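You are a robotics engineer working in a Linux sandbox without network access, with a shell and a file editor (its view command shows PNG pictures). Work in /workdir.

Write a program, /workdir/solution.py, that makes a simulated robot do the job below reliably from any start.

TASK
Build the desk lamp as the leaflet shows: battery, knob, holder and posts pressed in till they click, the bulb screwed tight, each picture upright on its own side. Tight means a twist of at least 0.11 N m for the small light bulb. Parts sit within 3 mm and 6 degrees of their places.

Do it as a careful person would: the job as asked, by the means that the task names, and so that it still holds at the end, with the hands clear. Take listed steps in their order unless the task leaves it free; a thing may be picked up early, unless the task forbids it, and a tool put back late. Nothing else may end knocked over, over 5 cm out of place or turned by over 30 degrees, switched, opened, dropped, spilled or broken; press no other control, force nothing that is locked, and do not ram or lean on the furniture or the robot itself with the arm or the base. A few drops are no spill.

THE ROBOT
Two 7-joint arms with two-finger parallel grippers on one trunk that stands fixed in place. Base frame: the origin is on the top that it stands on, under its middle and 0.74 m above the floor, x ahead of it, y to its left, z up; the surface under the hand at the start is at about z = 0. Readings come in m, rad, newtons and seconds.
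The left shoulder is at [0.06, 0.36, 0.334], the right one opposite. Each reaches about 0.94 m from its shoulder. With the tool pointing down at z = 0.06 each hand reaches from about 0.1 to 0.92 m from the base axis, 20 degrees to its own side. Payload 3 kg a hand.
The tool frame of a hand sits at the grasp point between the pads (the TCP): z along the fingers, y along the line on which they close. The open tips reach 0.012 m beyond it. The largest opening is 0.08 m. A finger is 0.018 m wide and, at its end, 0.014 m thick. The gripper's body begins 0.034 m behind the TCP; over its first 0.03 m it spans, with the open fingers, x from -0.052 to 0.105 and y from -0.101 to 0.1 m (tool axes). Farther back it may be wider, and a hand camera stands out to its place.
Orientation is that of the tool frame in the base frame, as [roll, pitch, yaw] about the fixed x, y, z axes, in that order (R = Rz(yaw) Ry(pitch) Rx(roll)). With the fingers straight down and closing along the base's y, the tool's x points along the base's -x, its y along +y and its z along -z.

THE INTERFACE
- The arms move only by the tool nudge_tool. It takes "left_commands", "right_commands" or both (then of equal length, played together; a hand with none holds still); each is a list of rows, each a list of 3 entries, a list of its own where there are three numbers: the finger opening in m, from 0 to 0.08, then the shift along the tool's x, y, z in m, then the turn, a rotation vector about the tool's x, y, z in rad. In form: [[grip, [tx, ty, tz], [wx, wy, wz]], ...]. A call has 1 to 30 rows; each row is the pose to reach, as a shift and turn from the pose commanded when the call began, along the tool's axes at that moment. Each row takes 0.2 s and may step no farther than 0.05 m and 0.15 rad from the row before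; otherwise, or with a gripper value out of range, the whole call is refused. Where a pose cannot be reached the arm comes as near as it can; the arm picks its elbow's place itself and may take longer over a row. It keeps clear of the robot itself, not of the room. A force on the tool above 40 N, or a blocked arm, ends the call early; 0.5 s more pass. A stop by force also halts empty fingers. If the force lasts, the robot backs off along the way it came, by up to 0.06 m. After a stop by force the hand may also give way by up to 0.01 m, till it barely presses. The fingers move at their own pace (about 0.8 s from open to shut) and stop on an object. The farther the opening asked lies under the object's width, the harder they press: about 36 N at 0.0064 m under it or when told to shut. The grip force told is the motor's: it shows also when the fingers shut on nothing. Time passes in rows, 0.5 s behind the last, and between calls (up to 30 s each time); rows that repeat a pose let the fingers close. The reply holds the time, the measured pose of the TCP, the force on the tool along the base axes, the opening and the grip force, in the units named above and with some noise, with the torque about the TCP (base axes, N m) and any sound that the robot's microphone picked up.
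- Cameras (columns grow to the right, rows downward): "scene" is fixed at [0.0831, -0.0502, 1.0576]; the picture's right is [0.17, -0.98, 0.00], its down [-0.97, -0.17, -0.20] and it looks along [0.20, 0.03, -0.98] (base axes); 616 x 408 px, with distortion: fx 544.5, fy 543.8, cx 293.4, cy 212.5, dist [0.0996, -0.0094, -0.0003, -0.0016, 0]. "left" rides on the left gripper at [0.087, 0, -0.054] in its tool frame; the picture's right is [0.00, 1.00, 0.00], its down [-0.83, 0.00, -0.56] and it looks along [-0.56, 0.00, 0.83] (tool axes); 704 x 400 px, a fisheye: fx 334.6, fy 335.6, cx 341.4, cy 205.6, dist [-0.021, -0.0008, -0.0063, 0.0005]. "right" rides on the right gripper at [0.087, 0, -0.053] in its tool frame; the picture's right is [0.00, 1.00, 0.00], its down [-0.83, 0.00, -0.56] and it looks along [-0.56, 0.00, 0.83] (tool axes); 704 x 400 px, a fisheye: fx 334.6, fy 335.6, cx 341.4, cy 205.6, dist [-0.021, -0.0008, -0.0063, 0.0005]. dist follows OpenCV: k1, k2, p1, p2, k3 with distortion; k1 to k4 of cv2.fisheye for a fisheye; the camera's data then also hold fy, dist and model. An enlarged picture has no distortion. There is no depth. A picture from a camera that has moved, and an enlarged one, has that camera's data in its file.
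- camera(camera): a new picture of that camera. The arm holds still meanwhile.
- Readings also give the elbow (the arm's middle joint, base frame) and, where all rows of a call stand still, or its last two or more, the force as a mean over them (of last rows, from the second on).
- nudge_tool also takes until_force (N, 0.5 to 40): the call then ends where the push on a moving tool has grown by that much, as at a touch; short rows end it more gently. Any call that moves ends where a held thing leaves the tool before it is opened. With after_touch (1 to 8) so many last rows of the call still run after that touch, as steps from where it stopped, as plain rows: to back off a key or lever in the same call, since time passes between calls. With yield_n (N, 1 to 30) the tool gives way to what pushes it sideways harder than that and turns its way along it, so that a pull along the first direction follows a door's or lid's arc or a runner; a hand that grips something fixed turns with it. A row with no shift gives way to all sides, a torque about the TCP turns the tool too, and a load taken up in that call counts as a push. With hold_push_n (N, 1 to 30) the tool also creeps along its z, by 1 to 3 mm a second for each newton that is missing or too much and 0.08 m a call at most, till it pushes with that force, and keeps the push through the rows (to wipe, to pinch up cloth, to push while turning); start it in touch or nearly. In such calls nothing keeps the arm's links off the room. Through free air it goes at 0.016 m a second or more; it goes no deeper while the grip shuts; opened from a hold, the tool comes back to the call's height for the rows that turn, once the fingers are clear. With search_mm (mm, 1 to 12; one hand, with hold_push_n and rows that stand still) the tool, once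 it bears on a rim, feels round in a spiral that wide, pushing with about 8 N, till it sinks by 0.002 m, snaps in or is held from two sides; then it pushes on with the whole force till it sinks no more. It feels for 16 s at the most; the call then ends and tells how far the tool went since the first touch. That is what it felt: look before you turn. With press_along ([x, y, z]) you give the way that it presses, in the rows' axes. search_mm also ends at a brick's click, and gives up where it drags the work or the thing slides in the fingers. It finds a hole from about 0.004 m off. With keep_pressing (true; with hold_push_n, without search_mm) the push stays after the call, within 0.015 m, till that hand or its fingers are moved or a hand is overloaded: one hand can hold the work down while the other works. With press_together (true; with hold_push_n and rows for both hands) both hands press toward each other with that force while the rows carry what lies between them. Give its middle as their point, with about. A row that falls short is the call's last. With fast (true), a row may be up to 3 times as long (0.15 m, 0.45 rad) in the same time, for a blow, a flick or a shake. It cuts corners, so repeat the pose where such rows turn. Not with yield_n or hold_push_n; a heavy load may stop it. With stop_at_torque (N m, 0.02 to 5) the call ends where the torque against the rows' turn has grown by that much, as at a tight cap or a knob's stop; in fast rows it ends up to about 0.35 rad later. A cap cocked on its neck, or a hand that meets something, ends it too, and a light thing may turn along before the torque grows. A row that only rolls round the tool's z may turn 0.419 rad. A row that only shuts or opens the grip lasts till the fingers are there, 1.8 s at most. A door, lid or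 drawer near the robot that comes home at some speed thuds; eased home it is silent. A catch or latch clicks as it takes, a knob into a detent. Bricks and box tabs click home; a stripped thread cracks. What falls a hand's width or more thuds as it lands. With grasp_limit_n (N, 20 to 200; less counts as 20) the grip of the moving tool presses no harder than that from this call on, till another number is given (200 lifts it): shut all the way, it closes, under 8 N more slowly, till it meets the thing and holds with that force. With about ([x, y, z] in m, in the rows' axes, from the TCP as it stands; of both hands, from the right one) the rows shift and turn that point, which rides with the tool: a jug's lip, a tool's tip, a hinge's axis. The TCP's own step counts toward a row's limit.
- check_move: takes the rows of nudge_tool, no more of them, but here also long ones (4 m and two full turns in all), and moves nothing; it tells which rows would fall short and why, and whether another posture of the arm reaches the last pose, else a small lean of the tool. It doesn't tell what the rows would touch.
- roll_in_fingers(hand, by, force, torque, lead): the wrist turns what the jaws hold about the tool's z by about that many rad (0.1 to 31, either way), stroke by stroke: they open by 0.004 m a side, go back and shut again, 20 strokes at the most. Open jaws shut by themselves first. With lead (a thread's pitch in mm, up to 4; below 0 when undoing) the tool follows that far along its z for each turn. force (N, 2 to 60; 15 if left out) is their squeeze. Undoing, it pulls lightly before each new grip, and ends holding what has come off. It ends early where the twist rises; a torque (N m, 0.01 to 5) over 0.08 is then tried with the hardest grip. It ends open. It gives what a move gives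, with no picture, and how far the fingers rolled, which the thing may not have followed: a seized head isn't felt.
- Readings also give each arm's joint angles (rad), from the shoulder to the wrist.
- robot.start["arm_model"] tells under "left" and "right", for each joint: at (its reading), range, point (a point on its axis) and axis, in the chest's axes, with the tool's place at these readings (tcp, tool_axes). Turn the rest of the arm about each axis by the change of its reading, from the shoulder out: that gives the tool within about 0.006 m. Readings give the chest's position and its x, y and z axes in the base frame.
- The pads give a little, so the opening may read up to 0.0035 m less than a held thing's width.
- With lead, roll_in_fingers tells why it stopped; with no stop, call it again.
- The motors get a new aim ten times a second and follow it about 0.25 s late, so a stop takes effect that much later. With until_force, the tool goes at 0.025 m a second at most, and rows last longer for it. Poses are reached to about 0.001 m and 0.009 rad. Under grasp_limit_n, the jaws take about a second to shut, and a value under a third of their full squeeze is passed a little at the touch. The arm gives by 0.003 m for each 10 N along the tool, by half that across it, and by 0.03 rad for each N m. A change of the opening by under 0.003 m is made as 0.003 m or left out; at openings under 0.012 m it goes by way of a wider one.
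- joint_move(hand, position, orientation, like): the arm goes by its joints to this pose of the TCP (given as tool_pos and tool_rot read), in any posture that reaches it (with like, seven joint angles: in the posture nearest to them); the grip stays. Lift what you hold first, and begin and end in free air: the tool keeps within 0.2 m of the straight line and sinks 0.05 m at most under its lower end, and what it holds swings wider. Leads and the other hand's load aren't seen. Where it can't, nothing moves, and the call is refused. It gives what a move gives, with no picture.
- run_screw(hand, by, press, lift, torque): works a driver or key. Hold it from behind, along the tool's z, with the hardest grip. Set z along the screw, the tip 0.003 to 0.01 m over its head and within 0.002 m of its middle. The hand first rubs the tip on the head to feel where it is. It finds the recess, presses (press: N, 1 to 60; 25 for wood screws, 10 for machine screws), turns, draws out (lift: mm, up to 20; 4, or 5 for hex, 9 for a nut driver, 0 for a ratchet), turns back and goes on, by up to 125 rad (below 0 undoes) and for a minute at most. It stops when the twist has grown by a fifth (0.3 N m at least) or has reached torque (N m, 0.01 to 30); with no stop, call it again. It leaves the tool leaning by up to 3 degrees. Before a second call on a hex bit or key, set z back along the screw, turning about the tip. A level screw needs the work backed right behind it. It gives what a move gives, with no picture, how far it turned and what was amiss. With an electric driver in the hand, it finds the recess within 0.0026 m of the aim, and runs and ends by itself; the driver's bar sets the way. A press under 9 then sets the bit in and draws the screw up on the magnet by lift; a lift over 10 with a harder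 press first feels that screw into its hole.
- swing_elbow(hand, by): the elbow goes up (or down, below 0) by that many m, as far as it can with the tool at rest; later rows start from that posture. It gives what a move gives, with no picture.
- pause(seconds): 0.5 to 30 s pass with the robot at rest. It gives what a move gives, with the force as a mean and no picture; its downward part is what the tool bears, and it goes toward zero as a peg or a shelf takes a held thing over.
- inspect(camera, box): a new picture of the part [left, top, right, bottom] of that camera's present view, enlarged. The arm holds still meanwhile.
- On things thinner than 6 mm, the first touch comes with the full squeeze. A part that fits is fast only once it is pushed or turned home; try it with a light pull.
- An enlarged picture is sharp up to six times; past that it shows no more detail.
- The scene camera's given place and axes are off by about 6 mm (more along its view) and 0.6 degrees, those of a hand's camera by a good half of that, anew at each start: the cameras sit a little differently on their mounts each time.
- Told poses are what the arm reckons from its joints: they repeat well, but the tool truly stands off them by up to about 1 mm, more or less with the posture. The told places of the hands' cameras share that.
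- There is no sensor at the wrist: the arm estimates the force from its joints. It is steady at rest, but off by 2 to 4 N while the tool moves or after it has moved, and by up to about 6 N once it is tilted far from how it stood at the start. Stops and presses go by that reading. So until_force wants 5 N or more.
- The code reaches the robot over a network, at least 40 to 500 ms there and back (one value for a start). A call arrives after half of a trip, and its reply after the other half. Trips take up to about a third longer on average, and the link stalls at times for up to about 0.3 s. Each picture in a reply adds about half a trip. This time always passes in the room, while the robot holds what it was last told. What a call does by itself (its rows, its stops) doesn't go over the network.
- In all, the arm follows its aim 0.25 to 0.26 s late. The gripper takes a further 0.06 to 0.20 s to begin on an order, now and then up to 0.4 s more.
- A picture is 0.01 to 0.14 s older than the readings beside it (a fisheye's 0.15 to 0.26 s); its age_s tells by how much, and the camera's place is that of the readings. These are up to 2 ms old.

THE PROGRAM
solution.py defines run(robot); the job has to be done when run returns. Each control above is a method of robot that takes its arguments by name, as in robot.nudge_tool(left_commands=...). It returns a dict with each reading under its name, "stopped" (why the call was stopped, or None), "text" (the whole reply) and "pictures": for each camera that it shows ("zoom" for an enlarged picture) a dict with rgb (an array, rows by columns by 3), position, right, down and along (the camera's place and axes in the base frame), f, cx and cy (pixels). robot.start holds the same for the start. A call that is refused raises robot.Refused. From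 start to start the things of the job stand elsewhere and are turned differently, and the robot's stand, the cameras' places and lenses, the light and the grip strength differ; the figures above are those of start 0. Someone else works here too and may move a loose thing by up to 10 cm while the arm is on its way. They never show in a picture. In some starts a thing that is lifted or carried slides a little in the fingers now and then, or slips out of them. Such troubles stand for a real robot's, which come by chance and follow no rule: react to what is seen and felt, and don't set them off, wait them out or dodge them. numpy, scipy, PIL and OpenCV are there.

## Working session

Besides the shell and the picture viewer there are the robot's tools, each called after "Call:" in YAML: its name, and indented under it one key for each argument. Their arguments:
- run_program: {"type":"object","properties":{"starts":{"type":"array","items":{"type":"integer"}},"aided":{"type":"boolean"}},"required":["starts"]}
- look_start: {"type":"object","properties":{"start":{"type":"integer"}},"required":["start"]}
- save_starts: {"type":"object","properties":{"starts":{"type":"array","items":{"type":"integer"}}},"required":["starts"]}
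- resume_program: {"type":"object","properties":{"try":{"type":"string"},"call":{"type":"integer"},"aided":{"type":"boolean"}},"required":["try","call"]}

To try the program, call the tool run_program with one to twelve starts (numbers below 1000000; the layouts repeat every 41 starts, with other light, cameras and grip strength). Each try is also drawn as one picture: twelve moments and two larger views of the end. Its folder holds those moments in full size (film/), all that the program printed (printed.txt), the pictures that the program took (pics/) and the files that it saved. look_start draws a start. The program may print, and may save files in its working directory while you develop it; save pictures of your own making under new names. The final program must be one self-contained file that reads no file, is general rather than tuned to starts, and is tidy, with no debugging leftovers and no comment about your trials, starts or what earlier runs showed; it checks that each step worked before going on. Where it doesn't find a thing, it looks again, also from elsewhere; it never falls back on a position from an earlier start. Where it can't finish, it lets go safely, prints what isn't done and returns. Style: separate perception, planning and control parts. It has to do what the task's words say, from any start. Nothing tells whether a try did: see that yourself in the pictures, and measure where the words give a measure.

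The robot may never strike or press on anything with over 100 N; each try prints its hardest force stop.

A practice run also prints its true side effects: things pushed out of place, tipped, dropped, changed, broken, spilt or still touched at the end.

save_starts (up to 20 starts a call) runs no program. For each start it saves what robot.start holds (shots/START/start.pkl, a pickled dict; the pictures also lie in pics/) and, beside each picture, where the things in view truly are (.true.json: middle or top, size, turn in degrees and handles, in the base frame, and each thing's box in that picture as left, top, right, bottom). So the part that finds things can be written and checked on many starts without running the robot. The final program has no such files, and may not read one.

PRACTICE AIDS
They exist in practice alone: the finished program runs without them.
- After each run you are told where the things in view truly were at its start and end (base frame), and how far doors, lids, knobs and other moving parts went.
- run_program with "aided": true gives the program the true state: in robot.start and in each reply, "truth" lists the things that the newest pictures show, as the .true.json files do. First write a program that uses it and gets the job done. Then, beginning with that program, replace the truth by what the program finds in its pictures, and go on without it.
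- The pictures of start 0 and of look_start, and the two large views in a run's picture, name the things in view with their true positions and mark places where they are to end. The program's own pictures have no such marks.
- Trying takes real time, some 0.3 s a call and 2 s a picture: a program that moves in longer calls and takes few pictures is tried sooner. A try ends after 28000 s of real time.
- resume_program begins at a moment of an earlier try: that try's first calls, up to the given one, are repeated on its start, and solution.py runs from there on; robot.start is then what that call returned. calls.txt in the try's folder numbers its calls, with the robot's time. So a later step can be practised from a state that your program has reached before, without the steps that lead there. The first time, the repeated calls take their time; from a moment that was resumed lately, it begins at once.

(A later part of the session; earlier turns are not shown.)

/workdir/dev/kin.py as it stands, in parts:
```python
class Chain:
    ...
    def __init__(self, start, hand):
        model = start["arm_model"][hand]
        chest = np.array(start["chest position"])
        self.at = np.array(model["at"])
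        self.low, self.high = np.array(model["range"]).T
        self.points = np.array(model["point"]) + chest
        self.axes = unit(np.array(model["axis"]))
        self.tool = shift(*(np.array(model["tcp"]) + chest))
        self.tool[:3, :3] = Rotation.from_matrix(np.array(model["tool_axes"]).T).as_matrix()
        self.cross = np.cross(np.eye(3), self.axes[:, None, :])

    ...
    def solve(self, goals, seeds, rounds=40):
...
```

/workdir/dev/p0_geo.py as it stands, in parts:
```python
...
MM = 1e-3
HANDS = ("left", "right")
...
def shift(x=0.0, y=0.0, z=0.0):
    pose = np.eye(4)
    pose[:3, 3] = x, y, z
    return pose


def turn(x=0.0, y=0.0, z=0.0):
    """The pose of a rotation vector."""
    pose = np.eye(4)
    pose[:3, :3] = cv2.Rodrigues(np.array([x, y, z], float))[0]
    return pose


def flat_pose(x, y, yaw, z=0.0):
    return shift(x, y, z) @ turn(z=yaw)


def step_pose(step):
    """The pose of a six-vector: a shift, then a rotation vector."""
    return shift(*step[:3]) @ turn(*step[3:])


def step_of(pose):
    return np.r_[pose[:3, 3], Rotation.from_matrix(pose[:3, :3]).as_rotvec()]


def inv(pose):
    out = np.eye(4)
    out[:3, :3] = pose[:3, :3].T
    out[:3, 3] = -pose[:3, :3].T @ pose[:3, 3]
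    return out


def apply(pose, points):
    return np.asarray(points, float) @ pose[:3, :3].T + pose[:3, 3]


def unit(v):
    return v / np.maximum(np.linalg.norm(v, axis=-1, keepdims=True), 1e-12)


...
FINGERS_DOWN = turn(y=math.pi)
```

View /workdir/tmp/a.png

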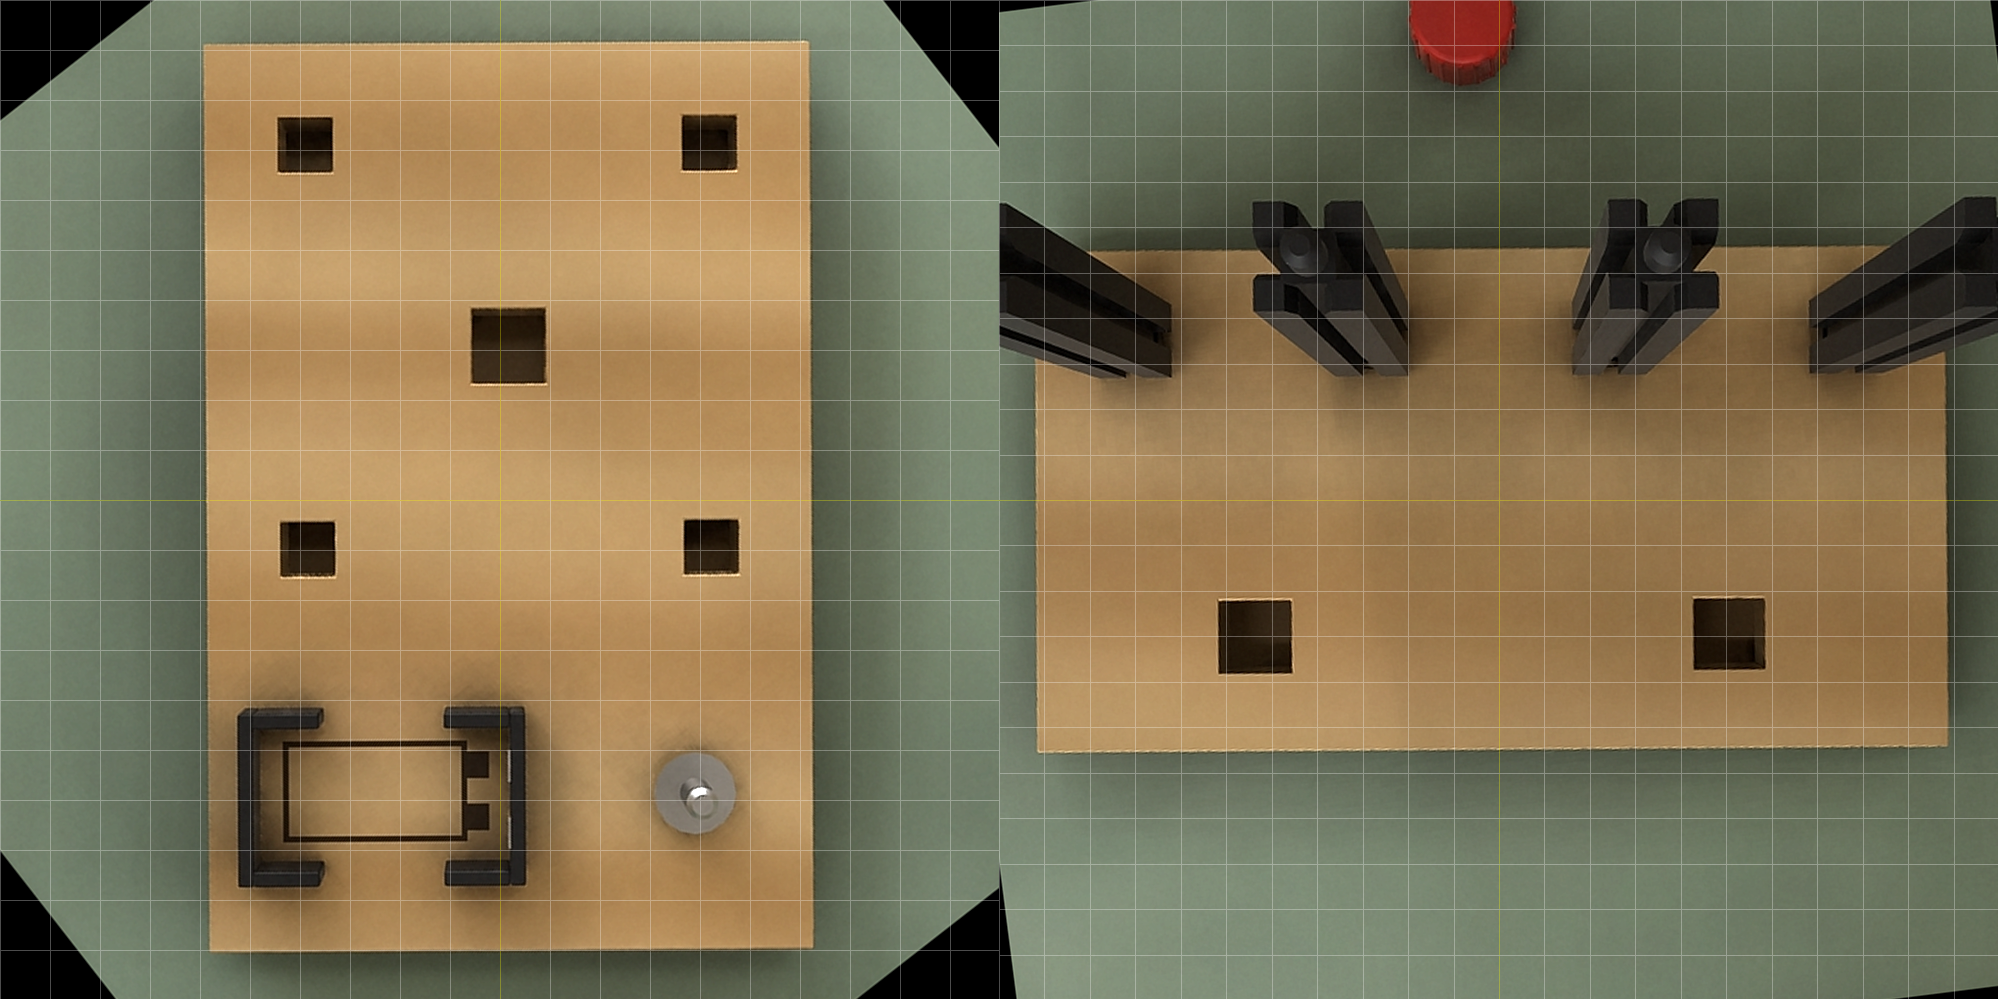

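```bash
cd /workdir; cat > dev/p1_shapes.py <<'EOF'


# ======================================================================================
# Shapes: what things look like and how much room they take (drawn in mm)
# ======================================================================================

WOOD, DARK, WHITE, RED, BLUE, YELLOW, GREEN, TABLE, ANY = range(9)


def box(x, y, z):
    """Corners of a box; each argument is a range, or a width about zero."""
    spans = [(-a / 2, a / 2) if np.isscalar(a) else a for a in (x, y, z)]
    return np.array([(a, b, c) for a in spans[0] for b in spans[1] for c in spans[2]], float)


def ring(radius, z, x=0.0, y=0.0, sides=36):
    angle = np.arange(sides) * 2 * math.pi / sides
    return np.c_[x + radius * np.cos(angle), y + radius * np.sin(angle), np.full(sides, z)]


def square(width, z, x=0.0, y=0.0):
    return np.array([(-1, -1, 0), (1, -1, 0), (1, 1, 0), (-1, 1, 0)]) * width / 2 + (x, y, z)


def lathe(*profile, x=0.0, y=0.0):
    """Points of a round body from (radius, height) pairs."""
    return np.vstack([ring(radius, z, x, y) for radius, z in profile])


class Solid:
    """A convex piece of one colour. One that isn't `traced` only hides what lies behind it."""

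    def __init__(self, points, colour=ANY, traced=True):
        self.points, self.colour = np.asarray(points, float) * MM, colour
        hull = ConvexHull(self.points)
        self.planes = np.unique(hull.equations.round(7), axis=0)
        normals = hull.equations[:, :3]
        self.edges = [(*self.points[np.delete(hull.simplices[i], k)], normals[i], normals[j])
                      for i, near in enumerate(hull.neighbors) for k, j in enumerate(near)
                      if traced and j > i and normals[i] @ normals[j] < 1 - 1e-6]


class Mark:
    """A hole or a print on a face of a solid, given by its rim."""

    def __init__(self, rim, colour=DARK):
        self.points, self.colour = np.asarray(rim, float) * MM, colour
        normal = unit(np.cross(self.points[1] - self.points[0], self.points[2] - self.points[1]))
        self.edges = [(a, b, normal, -normal) for a, b in zip(self.points, np.roll(self.points, -1, 0))]


class Shape:
    """Solids and marks, with their edges tabled. `bulk` lists the boxes that others must keep out of."""

    def __init__(self, *pieces, bulk=None):
        self.pieces = pieces
        self.solids = [p for p in pieces if isinstance(p, Solid)]
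        self.points = np.vstack([p.points for p in self.solids])
        self.low, self.high = self.points.min(0), self.points.max(0)
        self.middle = (self.low + self.high) / 2
        self.radius = float(np.linalg.norm(self.points - self.middle, axis=1).max())
        self.corners = box(*zip(self.low, self.high))
        self.bulk = [np.array(b) * MM for b in bulk] if bulk else [self.corners]
        self.planes = np.vstack([p.planes for p in self.solids])
        self.first_plane = np.cumsum([0] + [len(p.planes) for p in self.solids[:-1]])
        self.edges = np.array([e for p in pieces for e in p.edges]).reshape(-1, 4, 3)
        self.inside = np.array([p.points.mean(0) for p in pieces for _ in p.edges]).reshape(-1, 3)
        self.colour = np.array([p.colour for p in pieces for _ in p.edges], int)
        self.sharp = np.einsum("ij,ij->i", self.edges[:, 2], self.edges[:, 3]) < 0.5

    def hides(self, eye, points, slack=0.0):
        """Which of the points can't be seen from the eye (all in the shape's frame)."""
        start = self.planes[:, :3] @ eye + self.planes[:, 3] + 0.08 * MM - slack
        rate = (points - eye) @ self.planes[:, :3].T
        crossing = -start / np.where(np.abs(rate) < 1e-12, 1e-12, rate)
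        enter = np.maximum.reduceat(np.where(rate < 0, crossing, 0), self.first_plane, axis=1)
        leave = np.minimum.reduceat(np.where(rate < 0, 1, crossing), self.first_plane, axis=1)
        return (enter < np.minimum(leave, 1)).any(1)
EOF
cat > dev/p2_kit.py <<'EOF'


# ---- the kit ----
LAMP_AXIS_Y = 30.0
POST_HOLES = [(x, LAMP_AXIS_Y + y) for y in (40, -40) for x in (-40, 40)]
CLIP_X, SHAFT_X, FRONT_Y = -25.0, 36.0, -58.0

def _clip():
    ends = [box((CLIP_X + s * 24.9, CLIP_X + s * 27.9), (FRONT_Y - 17, FRONT_Y + 17), (18, 28)) for s in (-1, 1)]
    sides = [box((CLIP_X + s * 12, CLIP_X + s * 24.9), (FRONT_Y + t * 13.9, FRONT_Y + t * 16.9), (18, 28))
             for s in (-1, 1) for t in (-1, 1)]
    return ends + sides

BASE = Shape(
    Solid(box(120, 180, (0, 18)), WOOD),
    *[Mark(square(11, 18, x, y)) for x, y in POST_HOLES], Mark(square(15, 18, 0, LAMP_AXIS_Y)),
    *[Solid(wall, DARK) for wall in _clip()],
    Solid(lathe((8, 18), (8, 22), x=SHAFT_X, y=FRONT_Y)),
    Solid(lathe((3, 22), (3, 34), (2, 35), x=SHAFT_X, y=FRONT_Y)))
EOF
cat > dev/p3_vision.py <<'EOF'


# ======================================================================================
# Perception: pictures, and fitting shapes to them
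# ======================================================================================

class View:
    """An enlarged (distortion-free) picture with the pose of its camera: x right, y down, z ahead."""

    def __init__(self, picture, pose):
        self.rgb, self.pose = picture["rgb"], pose
        self.f, self.centre = picture["f"], np.array([picture["cx"], picture["cy"]])
        self.size = np.array(self.rgb.shape[1::-1])
        self.log = np.log(self.rgb.astype(np.float32) + 12)
        self._blurred = {}

    def blurred(self, sigma):
        if sigma not in self._blurred:
            self._blurred[sigma] = cv2.GaussianBlur(self.log, (0, 0), sigma)
        return self._blurred[sigma]

    def pixels(self, points):
        """Where points given in the camera's frame appear."""
        return self.f * points[..., :2] / np.maximum(points[..., 2:], 1e-3) + self.centre

    def shows(self, pixels, border=3):
        return ((pixels > border) & (pixels < self.size - 1 - border)).all(-1)


def pick(image, pixels):
    """The image's values at sub-pixel places (a 2-d array of them)."""
    return cv2.remap(image, pixels.astype(np.float32), None, cv2.INTER_LINEAR, borderMode=cv2.BORDER_REPLICATE)


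@dataclass
class Outline:
    points: np.ndarray
    pixels: np.ndarray
    normals: np.ndarray
    edge: np.ndarray
    rim: np.ndarray


def outline(view, shape, pose, blockers=(), count=400):
    """Samples of the shape's visible edges. The poses are in the camera's frame."""
    eye = inv(pose)[:3, 3]
    a, b = shape.edges[:, 0], shape.edges[:, 1]
    front = np.einsum("ij,ikj->ik", eye - a, shape.edges[:, 2:]) > 0
    rim = front[:, 0] != front[:, 1]
    edges = np.flatnonzero(rim | (front[:, 0] & shape.sharp))
    ends = view.pixels(apply(pose, shape.edges[edges, :2]))
    length = np.minimum(np.linalg.norm(ends[:, 1] - ends[:, 0], axis=1), 3000)
    total = np.cumsum(length)
    at = np.arange(1, total[-1], min(max(total[-1] / count, 2.5), 12))
    which = np.searchsorted(total, at)
    edge = edges[which]
    points = b[edge] + ((total[which] - at) / length[which])[:, None] * (a[edge] - b[edge])
    seen = apply(pose, points)
    pixels = view.pixels(seen)
    keep = view.shows(pixels) & (seen[:, 2] > 0.02)
    for other, other_pose, slack in [(shape, pose, 0.0), *blockers]:
        back = inv(other_pose)
        if keep.any():
            keep[keep] = ~other.hides(back[:3, 3], apply(back, seen[keep]), slack)
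    edge, points, pixels = edge[keep], points[keep], pixels[keep]
    along = unit(view.pixels(apply(pose, points + 1e-4 * unit(b[edge] - a[edge]))) - pixels)
    normals = along[:, ::-1] * (1, -1)
    inward = view.pixels(apply(pose, points + 1e-4 * unit(shape.inside[edge] - points))) - pixels
    normals *= np.where((inward * normals).sum(1) > 0, -1, 1)[:, None]
    return Outline(points, pixels, normals, edge, rim[edge])


def find_edges(view, line, colours, reach):
    """For each sample of an outline: how far outward the picture's edge lies (px), and how clear it is."""
    step = max(1.0, reach / 8)
    steps = np.arange(-math.ceil(reach / step) - 3, math.ceil(reach / step) + 4) * step
    image = view.blurred(0.7 if step < 2 else 1.5 if step < 4 else 3.0)
    places = line.pixels[:, None] + steps[:, None] * line.normals[:, None]
    sideways = 2 * step * line.normals[:, None, ::-1] * (1, -1)
    profile = sum(pick(image, places + k * sideways) for k in (-1, 0, 1)) / 3
    change = profile[:, 2:] - profile[:, :-2]
    tone = change.mean(2, keepdims=True)
    slope = np.sqrt(tone[..., 0] ** 2 + 4 * ((change - tone) ** 2).mean(2))
    before, here, after = slope[:, 1:-3], slope[:, 2:-2], slope[:, 3:-1]
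    clear = here ** 2 / (here ** 2 + 0.07 ** 2) * ((here >= before) & (here > after))
    merit = clear * np.sqrt(here) * np.exp(-0.7 * (steps[3:-3] / reach) ** 2)
    best, rows = merit.argmax(1), np.arange(len(merit))
    before, here, after = before[rows, best], here[rows, best], after[rows, best]
    fine = np.clip(0.5 * (after - before) / np.maximum(2 * here - before - after, 1e-6), -0.5, 0.5)
    return steps[3:-3][best] + fine * step, clear[rows, best]


@dataclass
class Sighting:
    """A shape in a view. `place` gives its pose in the camera's frame for the unknowns of a fit."""
    view: View
    shape: Shape
    place: object
    blockers: list = field(default_factory=list)


def adjust(sightings, spread, reaches):
    """Finds the unknowns (zero, give or take `spread`) that lay the sighted shapes on the pictures' edges.

    `reaches` are the distances (m) within which edges are looked for, round by round. Returns the
    unknowns, their remaining spread, and per sighting the share of its outline that was matched."""
    spread = np.asarray(spread, float)
    x = np.zeros(len(spread))
    for reach in reaches:
        found = []
        for s in sightings:
            pose = s.place(x)
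            line = outline(s.view, s.shape, pose, s.blockers)
            if len(line.points) > 5:
                scale = s.view.f / apply(pose, line.points)[:, 2].mean()
                window = float(np.clip(reach * scale, 2.0, 60.0))
                offset, clear = find_edges(s.view, line, s.shape.colour[line.edge], window)
                found.append((s, line, line.pixels + offset[:, None] * line.normals, clear, window))
        for _ in range(3):
            gram, pull = np.diag(spread ** -2), -x / spread ** 2
            for s, line, target, clear, window in found:
                def miss(x):
                    return ((target - s.view.pixels(apply(s.place(x), line.points))) * line.normals).sum(1)
                now = miss(x)
                jac = np.stack([(now - miss(x + d)) * 1e5 for d in 1e-5 * np.eye(len(x))], 1)
                weight = clear * np.where(line.rim, 1, 0.4) / (1 + (now / (0.35 * window)) ** 2) ** 2 / window ** 2
                gram += jac.T @ (jac * weight[:, None])
                pull += jac.T @ (now * weight)
            x = x + np.linalg.solve(gram, pull)
    return x, np.sqrt(np.diag(np.linalg.inv(gram))), [0 for s in sightings]
EOF
cat > dev/dv.py <<'EOF'
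import pickle,json,glob,sys,time
for _f in ['p0_geo','p1_shapes','p2_kit','p3_vision']: exec(open(f'/workdir/dev/{_f}.py').read())
np.set_printoptions(precision=2,suppress=True,linewidth=170)
def told(z):
    T=shift(*z['position']); T[:3,:3]=Rotation.from_matrix(np.c_[z['right'],z['down'],z['along']]).as_matrix(); return T
def load(f):
    z=pickle.load(open(f,'rb')); return View(z,told(z))
def overlay(view,items,gain=1.8,im=None,k=1):
    if im is None:
        im=np.clip(view.rgb[...,::-1]*gain,0,255).astype('u1').copy()
        if k!=1: im=cv2.resize(im,None,fx=k,fy=k,interpolation=cv2.INTER_CUBIC)
    for shape,pose,*b in items:
        L=outline(view,shape,pose,b[0] if b else (),900)
        for p,r in zip(L.pixels,L.rim): cv2.circle(im,tuple((((p+.5)*k-.5)*16).round().astype(int)),12,(0,255,255) if r else (255,0,255),-1,cv2.LINE_AA,4)
    return im
def report(view,shape,pose,reach=1e-3,b=()):
    L=outline(view,shape,pose,b,1500); z=apply(pose,L.points)[:,2]
    off,cl=find_edges(view,L,shape.colour[L.edge],max(2,reach*view.f/z.mean()))
    for e in np.unique(L.edge):
        m=(L.edge==e)&(cl>.5)
        if m.sum()>=4: print('  ',shape.edges[e,0]*1e3,shape.edges[e,1]*1e3,'rim' if L.rim[m][0] else '   ',m.sum(),'%.2f'%np.median(off[m]*z[m]/view.f*1e3))
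def fit6(view,shape,T,spread=(.005,)*3+(.03,)*3,reaches=(5e-3,3e-3,1.5e-3,.7e-3,.4e-3,.4e-3),b=()):
    P=inv(view.pose)@T
    x,sd,sc=adjust([Sighting(view,shape,lambda x:P@step_pose(x),list(b))],spread,reaches)
    return P@step_pose(x),x,sd
def tile(ims,cols,w=None):
    if w: ims=[cv2.resize(i,(w,int(w*i.shape[0]/i.shape[1])),interpolation=cv2.INTER_AREA) for i in ims]
    ims=list(ims)
    while len(ims)%cols: ims.append(ims[0]*0)
    cv2.imwrite('/workdir/tmp/a.png',np.vstack([np.hstack(ims[i:i+cols]) for i in range(0,len(ims),cols)]))
EOF
cat > dev/t1.py <<'EOF'
exec(open('dev/dv.py').read())
B=flat_pose(.305,.003,np.radians(52))
R='runs/003_start0/'
ims=[]
for a,zs in [('base_top',[]),('base_obl',['clip_obl','shaft_obl'])]:
    v=load(R+a+'.pkl'); t=time.time(); P,x,sd=fit6(v,BASE,B); print(a,x*1e3,sd*1e3,time.time()-t)
    if not zs: report(v,BASE,P)
    W=v.pose@P
    for n in zs:
        v=load(R+n+'.pkl'); P2,x,sd=fit6(v,BASE,W,(.0005,)*3+(.003,)*3,(1e-3,.5e-3,.3e-3)); print(n,x*1e3); ims.append(overlay(v,[(BASE,P2)]))
        if n=='clip_obl': report(v,BASE,P2)
v=load(R+'clip_top.pkl'); P,x,sd=fit6(v,BASE,B); ims.append(overlay(v,[(BASE,P)]))
tile(ims,3,660)
EOF
python3 dev/t1.py
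```

```text
base_top [1.69 0.72 2.56 7.01 1.91 5.72] [0.08 0.06 0.2  4.23 5.28 0.93] 0.022151947021484375
   [ 60. -90.  18.] [-60. -90.  18.] rim 129 -0.00
   [ 60. -90.  18.] [60. 90. 18.] rim 194 -0.01
   [-60.  90.  18.] [-60. -90.  18.] rim 195 -0.00
   [-60.  90.  18.] [60. 90. 18.] rim 130 0.01
   [-45.5  64.5  18. ] [-34.5  64.5  18. ] rim 12 -0.06
   [-34.5  64.5  18. ] [-34.5  75.5  18. ] rim 12 -0.02
   [-34.5  75.5  18. ] [-45.5  75.5  18. ] rim 11 -0.02
   [-45.5  75.5  18. ] [-45.5  64.5  18. ] rim 12 -0.05
   [34.5 64.5 18. ] [45.5 64.5 18. ] rim 12 -0.03
   [45.5 64.5 18. ] [45.5 75.5 18. ] rim 12 -0.02
   [45.5 75.5 18. ] [34.5 75.5 18. ] rim 12 -0.01
   [34.5 75.5 18. ] [34.5 64.5 18. ] rim 12 -0.11
   [-45.5 -15.5  18. ] [-34.5 -15.5  18. ] rim 12 -0.16
   [-34.5 -15.5  18. ] [-34.5  -4.5  18. ] rim 12 -0.08
   [-34.5  -4.5  18. ] [-45.5  -4.5  18. ] rim 12 -0.11
   [-45.5  -4.5  18. ] [-45.5 -15.5  18. ] rim 12 -0.03
   [ 34.5 -15.5  18. ] [ 45.5 -15.5  18. ] rim 11 -0.23
   [ 45.5 -15.5  18. ] [45.5 -4.5 18. ] rim 12 -0.01
   [45.5 -4.5 18. ] [34.5 -4.5 18. ] rim 12 -0.14
   [34.5 -4.5 18. ] [ 34.5 -15.5  18. ] rim 12 -0.12
   [-7.5 22.5 18. ] [ 7.5 22.5 18. ] rim 16 -0.08
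   [ 7.5 22.5 18. ] [ 7.5 37.5 18. ] rim 16 -0.12
   [ 7.5 37.5 18. ] [-7.5 37.5 18. ] rim 17 -0.01
   [-7.5 37.5 18. ] [-7.5 22.5 18. ] rim 16 -0.19
   [-49.9 -41.   18. ] [-49.9 -75.   18. ] rim 28 0.19
   [-52.9 -41.   18. ] [-49.9 -41.   18. ] rim 4 -0.51
   [-52.9 -75.   28. ] [-52.9 -41.   28. ] rim 38 -0.42
   [-49.9 -41.   28. ] [-49.9 -75.   28. ]     37 0.53
   [ -0.1 -41.   18. ] [ -0.1 -75.   18. ] rim 36 -0.05
   [  2.9 -75.   28. ] [  2.9 -41.   28. ] rim 38 -0.09
   [ -0.1 -41.   28. ] [ -0.1 -75.   28. ]     37 -0.01
   [ -0.1 -41.   28. ] [  2.9 -41.   28. ]     4 -0.52
   [-37.  -71.9  18. ] [-49.9 -71.9  18. ] rim 14 -0.04
   [-49.9 -71.9  28. ] [-37.  -71.9  28. ]     14 0.40
   [-37.  -74.9  28. ] [-49.9 -74.9  28. ] rim 15 -0.36
   [-49.9 -41.1  18. ] [-37.  -41.1  18. ] rim 14 -0.34
   [-49.9 -44.1  28. ] [-37.  -44.1  28. ] rim 14 0.10
   [-37.  -41.1  28. ] [-37.  -44.1  28. ]     4 0.43
   [-37.  -41.1  28. ] [-49.9 -41.1  28. ]     14 -0.49
   [ -0.1 -71.9  18. ] [-13.  -71.9  18. ] rim 14 -0.04
   [ -0.1 -71.9  28. ] [-13.  -71.9  28. ]     15 -0.21
   [-13.  -74.9  28. ] [ -0.1 -74.9  28. ] rim 15 -0.37
   [ -0.1 -41.1  18. ] [-13.  -41.1  18. ] rim 14 -0.35
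   [ -0.1 -44.1  28. ] [-13.  -44.1  28. ] rim 14 0.05
   [-13.  -41.1  28. ] [ -0.1 -41.1  28. ]     14 -0.55
   [ 33.4 -59.5  34. ] [ 33.4 -59.5  22. ] rim 4 0.01
base_obl [1.58 0.43 2.05 2.26 5.13 4.08] [0.12 0.12 0.25 2.67 3.43 1.23] 0.016031742095947266
clip_obl [ 0.04  0.01 -0.12  0.28 -0.16  0.92]
   [-60.  90.   0.] [-60. -90.   0.] rim 49 -0.02
   [-60. -90.  18.] [-60. -90.   0.] rim 10 0.04
   [ 60. -90.  18.] [-60. -90.  18.] rim 81 -0.00
   [-60.  90.  18.] [-60. -90.  18.]     37 -0.05
   [-45.5 -15.5  18. ] [-34.5 -15.5  18. ] rim 10 -0.15
   [-34.5 -15.5  18. ] [-34.5  -4.5  18. ] rim 9 -0.07
   [-34.5  -4.5  18. ] [-45.5  -4.5  18. ] rim 6 -0.08
   [-45.5  -4.5  18. ] [-45.5 -15.5  18. ] rim 7 -0.13
   [-52.9 -41.   18. ] [-52.9 -75.   18. ] rim 24 -0.27
   [-52.9 -75.   28. ] [-52.9 -75.   18. ] rim 5 -0.29
   [-52.9 -41.   18. ] [-52.9 -41.   28. ]     5 -0.01
   [-52.9 -75.   28. ] [-52.9 -41.   28. ]     24 0.04
   [-49.9 -41.   28. ] [-49.9 -41.   18. ] rim 5 0.00
   [-49.9 -41.   28. ] [-49.9 -75.   28. ] rim 24 -0.08
   [ -0.1 -41.   18. ] [ -0.1 -75.   18. ] rim 14 -0.38
   [  2.9 -41.   18. ] [  2.9 -41.   28. ] rim 6 -0.54
   [  2.9 -75.   28. ] [  2.9 -41.   28. ] rim 23 -0.65
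   [ -0.1 -41.   28. ] [ -0.1 -41.   18. ]     6 -0.46
   [ -0.1 -41.   28. ] [ -0.1 -75.   28. ]     22 -0.39
   [-37.  -71.9  18. ] [-49.9 -71.9  18. ] rim 9 -0.28
   [-37.  -71.9  28. ] [-37.  -71.9  18. ] rim 6 -0.15
   [-49.9 -71.9  28. ] [-37.  -71.9  28. ]     11 -0.89
   [-37.  -74.9  28. ] [-49.9 -74.9  28. ] rim 11 -0.81
   [-49.9 -41.1  18. ] [-37.  -41.1  18. ] rim 12 -0.53
   [-49.9 -44.1  28. ] [-37.  -44.1  28. ] rim 12 -0.44
   [-49.9 -41.1  18. ] [-49.9 -41.1  28. ]     6 -0.16
   [-37.  -41.1  28. ] [-37.  -41.1  18. ] rim 5 -0.24
   [-37.  -41.1  28. ] [-49.9 -41.1  28. ]     11 -0.49
   [ -0.1 -71.9  18. ] [-13.  -71.9  18. ] rim 10 -0.27
   [ -0.1 -71.9  28. ] [ -0.1 -71.9  18. ] rim 5 -0.44
   [-13.  -71.9  28. ] [-13.  -71.9  18. ]     6 0.98
   [ -0.1 -71.9  28. ] [-13.  -71.9  28. ]     10 -0.65
   [-13.  -74.9  28. ] [-13.  -74.9  18. ] rim 6 -0.19
   [-13.  -74.9  28. ] [ -0.1 -74.9  28. ] rim 10 -0.82
   [ -0.1 -41.1  18. ] [-13.  -41.1  18. ] rim 10 -0.54
   [-13.  -44.1  28. ] [-13.  -44.1  18. ] rim 6 -0.07
   [ -0.1 -44.1  28. ] [-13.  -44.1  28. ] rim 11 -0.36
   [ -0.1 -41.1  18. ] [ -0.1 -41.1  28. ] rim 5 -0.38
   [-13.  -41.1  28. ] [-13.  -41.1  18. ]     6 0.15
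   [-13.  -41.1  28. ] [ -0.1 -41.1  28. ]     11 -0.49
shaft_obl [ 0.16  0.04 -0.06  0.89  0.49 -0.12]
```

View /workdir/tmp/a.png

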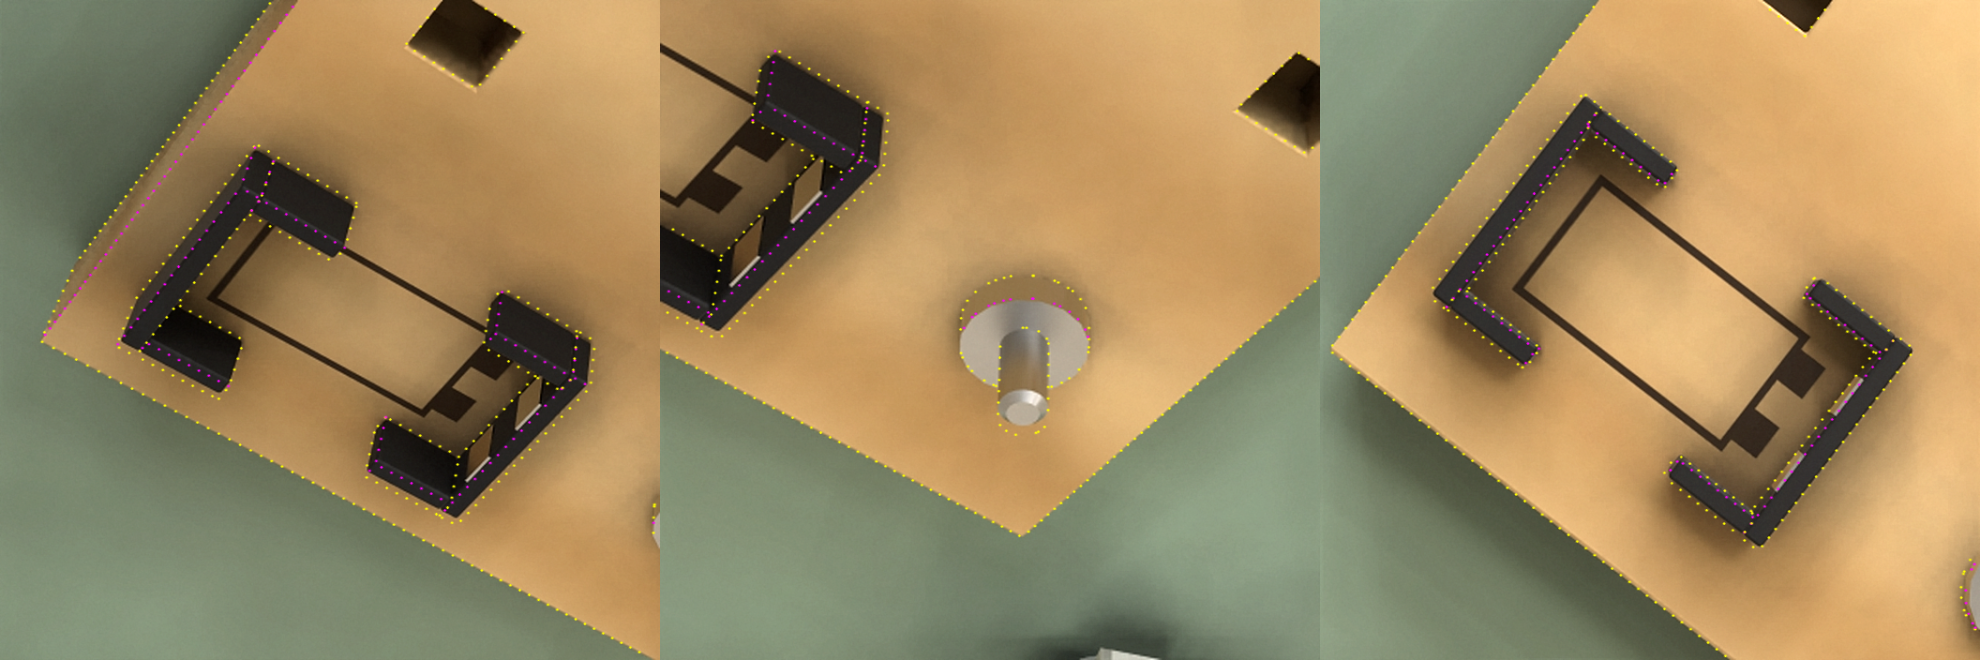

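```bash
cd /workdir; cat dev/p0_geo.py dev/kin.py > solution.py; cat >> solution.py <<'EOF'
def run(robot):
    np.set_printoptions(precision=2,suppress=True,linewidth=160)
    def pose(r,h='right'):
        T=shift(*r[h+'_tool_pos']); T[:3,:3]=Rotation.from_euler('xyz',r[h+'_tool_rot']).as_matrix(); return T
    def cam(z):
        T=shift(*z['position']); T[:3,:3]=Rotation.from_matrix(np.c_[z['right'],z['down'],z['along']]).as_matrix(); return T
    print('mount',step_of(inv(pose(robot.start))@cam(robot.start['pictures']['right']))*1e3)
    T=shift(.33,-.1,.25)@turn(z=.5)@FINGERS_DOWN
    r=robot.joint_move(hand='right',position=T[:3,3].tolist(),orientation=Rotation.from_matrix(T[:3,:3]).as_euler('xyz').tolist())
    def show(n,r): print(n,r['clock'],step_of(inv(T)@pose(r))*1e3,r['right_force'])
    show('jm',r)
    for i in range(5):
        r=robot.pause(seconds=.5); show('p',r)
    for i in range(3):
        z=robot.inspect(camera='right',box=[300,150,400,250]); print('  mount',step_of(inv(pose(r))@cam(z['pictures']['zoom']))*1e3, [k for k in z][:5])
        r=robot.pause(seconds=.5); show('p',r)
    for d in [(0,0,.03,0,0,0),(.0005,0,0,0,0,0),(0,.0005,0,0,0,0),(-.001,-.001,0,0,0,0),(0,0,0,.005,0,0),(0,0,0,0,-.005,.005),(0,0,.01,0,0,0)]:
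        n=3; d=np.array(d,float)
        r=robot.nudge_tool(right_commands=[[.08,(d[:3]*(i+1)/n).tolist(),(d[3:]*(i+1)/n).tolist()] for i in range(n)]); T=T@step_pose(d); show(str(d*1e3),r)
        for i in range(3):
            r=robot.pause(seconds=.5); show('   p',r)
    z=robot.inspect(camera='right',box=[300,150,400,250]); print('  mount',step_of(inv(pose(r))@cam(z['pictures']['zoom']))*1e3)
    r=robot.check_move(right_commands=[[.08,[0,0,.1],[0,0,0]],[.08,[.25,-.2,.1],[0,0,0]]]); print(r)
    r=robot.nudge_tool(right_commands=[[.03,[0,0,0],[0,0,0]]]); print(r['text'])
EOF
```

```text
(no output)
```

Call:
run_program:
  starts: [0]

```text
start 0: the program ran to its end; ended at 47 s after 43 calls; force stops 0; side effects: none; picture: runs/006_start0/film.png
truly, at the start (base frame, m): lamp base middle [0.305, 0.003, 0.018], turned 52.0 degrees; green tree panel middle [0.414, 0.423, 0.059], turned -86.0 degrees; blue rocket panel middle [0.427, 0.259, 0.059], turned -86.0 degrees; yellow star panel middle [0.433, 0.178, 0.059], turned -86.0 degrees; red heart panel middle [0.418, 0.341, 0.059], turned -86.0 degrees; lamp roof middle [0.231, 0.255, 0.012], turned 115.0 degrees; corner post middle [0.356, -0.197, 0.072], turned -97.0 degrees; corner post middle [0.349, -0.249, 0.072], turned -97.0 degrees; corner post middle [0.343, -0.3, 0.072], turned -97.0 degrees; corner post middle [0.337, -0.352, 0.072], turned -97.0 degrees; bulb holder middle [0.471, 0.008, 0.014], turned 163.0 degrees; small light bulb middle [0.495, -0.146, 0.014], turned -75.0 degrees; lamp battery middle [0.079, -0.183, 0.009], turned 120.0 degrees; dimmer knob middle [0.419, -0.277, 0.009], turned -51.0 degrees; lamp leaflet middle [0.652, -0.013, 0.133], turned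 -90.0 degrees; lamp parts stand middle [0.311, -0.27, 0.009], turned -97.0 degrees
truly, at the end (base frame, m): lamp base middle [0.305, 0.003, 0.018], turned 52.0 degrees; green tree panel middle [0.414, 0.423, 0.059], turned -86.0 degrees; blue rocket panel middle [0.427, 0.259, 0.059], turned -86.0 degrees; yellow star panel middle [0.433, 0.178, 0.059], turned -86.0 degrees; red heart panel middle [0.418, 0.341, 0.059], turned -86.0 degrees; lamp roof middle [0.231, 0.255, 0.012], turned 115.0 degrees; corner post middle [0.356, -0.197, 0.072], turned -97.0 degrees; corner post middle [0.349, -0.249, 0.072], turned -97.0 degrees; corner post middle [0.343, -0.3, 0.072], turned -97.0 degrees; corner post middle [0.337, -0.352, 0.072], turned -97.0 degrees; bulb holder middle [0.471, 0.008, 0.014], turned 163.0 degrees; small light bulb middle [0.495, -0.146, 0.014], turned -75.0 degrees; lamp battery middle [0.079, -0.183, 0.009], turned 120.0 degrees; dimmer knob middle [0.419, -0.277, 0.009], turned -51.0 degrees; lamp leaflet middle [0.652, -0.013, 0.133], turned -90.0 degrees; lamp parts stand middle [0.311, -0.27, 0.009], turned -97.0 degrees
 [-0.6, -1.4, 2.1]
   p 28.6 [ 0.1   0.4   0.    1.59 -3.   -0.59] [-0.4, -1.3, 2.1]
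   p 29.8 [ 0.1   0.4   0.    1.59 -3.   -0.59] [-0.4, -1.2, 2.1]
   p 30.9 [ 0.1   0.4   0.    1.59 -3.   -0.59] [-0.5, -1.3, 2.0]
[0. 0. 0. 5. 0. 0.] 32.2 [ 0.1   0.4  -0.   -3.41 -3.   -0.58] [-0.5, -1.3, 2.0]
   p 33.4 [ 0.1   0.4  -0.   -3.41 -3.   -0.58] [-0.5, -1.3, 2.0]
   p 34.5 [ 0.1   0.4  -0.   -3.41 -3.   -0.58] [-0.4, -1.4, 2.0]
   p 35.7 [ 0.1   0.4  -0.   -3.41 -3.   -0.58] [-0.4, -1.4, 2.1]
[ 0.  0.  0.  0. -5.  5.] 37.0 [ 0.1   0.4   0.1  -3.39  2.03  2.43] [-0.2, -1.0, 2.0]
   p 38.2 [ 0.1   0.4   0.1  -3.39  2.03  2.43] [-0.2, -1.0, 1.8]
   p 39.4 [ 0.1   0.4  -0.   -3.39  2.03  2.43] [-0.2, -0.9, 1.9]
   p 40.5 [ 0.1   0.4  -0.   -3.39  2.03  2.43] [-0.2, -0.8, 2.0]
[ 0.  0. 10.  0.  0.  0.] 41.8 [-0.05 -0.23 -0.2  -3.39  2.03  2.43] [-1.3, 1.2, 1.1]
   p 43.0 [ 0.08 -0.05 -0.3  -3.39  2.03  2.43] [-1.2, 0.9, 1.2]
   p 44.2 [ 0.08 -0.05 -0.3  -3.39  2.03  2.43] [-1.2, 0.9, 1.2]
   p 45.4 [ 0.08 -0.05 -0.3  -3.39  2.03  2.43] [-1.2, 0.9, 1.0]
  mount [  85.94   -0.63  -53.56 -468.02 -467.34 1519.73]
{'stopped': None, 'text': 'right hand would fall short: row 2 (row 2: joint 4 at its end (1 is at the shoulder); short by 0.19 m and 0.0 rad; no clear posture reaches the last pose from here; it does with the tool turned by [-0.122, 0.227, 0.0] rad about the base axes)', 'right hand would fall short': 'row 2 (row 2: joint 4 at its end (1 is at the shoulder); short by 0.19 m and 0.0 rad; no clear posture reaches the last pose from here; it does with the tool turned by [-0.122, 0.227, 0.0] rad about the base axes)', 'pictures': {}}
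clock: 47.1
left_tool_pos: [0.557, 0.0561, 0.2591]
left_tool_rot: [3.142, 0.0, 3.142]
left_force: [-0.8, 0.7, 0.4]
left_mean force: [-0.84, 0.78, 0.39]
left_torque: [-0.04, -0.11, -0.01]
left_grip_width: 0.0801
left_grasp_force: 0.0
left_joint angles: [0.574, 0.18, -0.026, 2.035, 0.005, 0.929, 0.545]
left_elbow: [0.1769, 0.287, 0.6299]
right_tool_pos: [0.3307, -0.1003, 0.2103]
right_tool_rot: [-3.14, 0.003, -2.649]
right_force: [-1.2, 1.0, 1.1]
right_mean force: [-1.17, 0.9, 1.1]
right_torque: [-0.05, 0.06, 0.13]
right_grip_width: 0.0299
right_grasp_force: 0.0
right_joint angles: [0.297, -0.363, 0.504, 2.766, 0.26, 0.71, 0.082]
right_elbow: [0.0059, -0.335, 0.6548]
right joints allow a turn about the tool's z of: [2.618, -4.014]
chest position: [0.0002, 0.0001, 0.3339]
chest axes: [[1.0, 0.0, 0.0], [0.0, 1.0, 0.0], [0.0, 0.0, 1.0]]
```

```bash
cd /workdir; head -28 runs/006_start0/printed.txt; python3 -c "
import pickle
exec(open('dev/dv.py').read())
for s in range(0,20,2):
    st=pickle.load(open(f'shots/{s}/start.pkl','rb'))
    o=[]
    for h in HANDS:
        T=shift(*st[h+'_tool_pos']); T[:3,:3]=Rotation.from_euler('xyz',st[h+'_tool_rot']).as_matrix()
        o.append(step_of(inv(T)@told(st['pictures'][h]))*1e3)
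    print(*o)
"
```

```text
mount [  85.71    0.15  -53.83 -468.44 -467.35 1520.09]
jm 1.5 [ 0.12  0.41  0.    6.59 -3.01 -2.58] [1.1, -0.4, 0.0]
p 2.7 [ 0.05 -0.09  0.    1.59 -4.   -2.59] [0.9, -0.7, 0.2]
p 3.9 [ 0.05 -0.09  0.    1.59 -4.   -2.59] [0.9, -0.7, 0.2]
p 5.1 [ 0.05 -0.09  0.    1.59 -4.   -2.59] [0.9, -0.5, 0.2]
p 6.2 [ 0.05 -0.09  0.    1.59 -4.   -2.59] [0.8, -0.6, 0.3]
p 7.4 [ 0.05 -0.09  0.    1.59 -4.   -2.59] [0.8, -0.7, 0.3]
  mount [  85.9    -0.22  -53.64 -467.43 -466.66 1520.79] ['stopped', 'text', '6.92 times; it has an f, cx and cy of its own', 'pictures']
p 8.9 [ 0.05 -0.09  0.    1.59 -4.   -2.59] [0.9, -0.6, 0.2]
  mount [  85.9    -0.22  -53.64 -467.46 -466.63 1520.85] ['stopped', 'text', '6.92 times; it has an f, cx and cy of its own', 'pictures']
p 10.3 [ 0.05 -0.09  0.    1.59 -4.   -2.59] [0.9, -0.6, 0.2]
  mount [  85.9    -0.22  -53.64 -467.43 -466.72 1520.84] ['stopped', 'text', '6.92 times; it has an f, cx and cy of its own', 'pictures']
p 11.8 [ 0.05 -0.09  0.    1.59 -4.   -2.59] [0.9, -0.6, 0.2]
[ 0.  0. 30.  0.  0.  0.] 13.0 [ 0.35  0.19  0.    3.59 -3.   -0.59] [-0.1, -1.2, 1.7]
   p 14.2 [ 0.44  0.24 -0.2   1.59 -3.   -0.59] [-0.1, -1.1, 1.8]
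   p 15.4 [ 0.44  0.24 -0.1   1.59 -3.   -0.59] [-0.2, -1.2, 1.8]
   p 16.6 [ 0.44  0.24 -0.1   1.59 -3.   -0.59] [-0.1, -1.1, 1.8]
[0.5 0.  0.  0.  0.  0. ] 17.8 [-0.06  0.24 -0.1   1.59 -3.   -0.59] [0.0, -1.3, 1.8]
   p 19.0 [-0.06  0.24 -0.1   1.59 -3.   -0.59] [-0.1, -1.2, 1.7]
   p 20.2 [-0.06  0.24 -0.1   1.59 -3.   -0.59] [0.0, -1.2, 1.7]
   p 21.3 [-0.06  0.24 -0.1   1.59 -3.   -0.59] [-0.2, -1.1, 1.8]
[0.  0.5 0.  0.  0.  0. ] 22.6 [-0.06 -0.26 -0.1   1.59 -3.   -0.59] [-0.1, -1.2, 1.8]
   p 23.8 [-0.06 -0.26 -0.1   1.59 -3.   -0.59] [-0.2, -1.1, 1.8]
   p 25.0 [-0.06 -0.26 -0.1   1.59 -3.   -0.59] [-0.1, -1.1, 1.8]
   p 26.1 [-0.06 -0.26 -0.1   1.59 -3.   -0.59] [-0.2, -1.1, 1.8]
[-1. -1.  0.  0.  0.  0.] 27.4 [ 0.01  0.35  0.1   1.59 -3.   -0.59] [-0.6, -1.4, 2.1]
   p 28.6 [ 0.1   0.4   0.    1.59 -3.   -0.59] [-0.4, -1.3, 2.1]
   p 29.8 [ 0.1   0.4   0.    1.59 -3.   -0.59] [-0.4, -1.2, 2.1]
[  86.2    -0.19  -53.7  -468.68 -465.91 1520.38] [  85.71    0.15  -53.83 -468.44 -467.35 1520.09]
[  87.21    0.25  -53.83 -467.48 -467.42 1519.67] [  87.1    -0.63  -53.9  -468.21 -467.73 1518.59]
[  86.1     0.57  -53.6  -467.62 -468.7  1521.52] [  86.31    0.35  -53.63 -469.18 -468.49 1521.46]
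[  86.6    -0.65  -53.8  -467.75 -467.68 1519.04] [  85.8     0.07  -54.1  -466.56 -469.06 1519.46]
[  86.8     0.42  -53.8  -465.97 -468.25 1520.24] [  87.5     0.36  -53.8  -465.59 -469.62 1520.11]
[  87.3    -0.08  -53.3  -468.16 -468.16 1518.85] [  87.1    -0.42  -53.7  -466.4  -468.91 1519.76]
[  86.2     0.31  -53.6  -468.31 -468.81 1521.59] [  86.39    0.52  -53.97 -468.3  -470.24 1520.02]
[  86.19    0.07  -53.67 -468.13 -466.16 1518.08] [  86.6     0.52  -53.7  -470.06 -467.05 1519.51]
[  86.4    -0.77  -53.7  -467.2  -466.56 1519.37] [  86.01   -0.27  -53.73 -467.67 -468.34 1519.46]
[  85.9    -0.27  -53.7  -468.87 -467.48 1520.76] [  86.1    -0.04  -53.8  -467.84 -469.89 1520.2 ]
```

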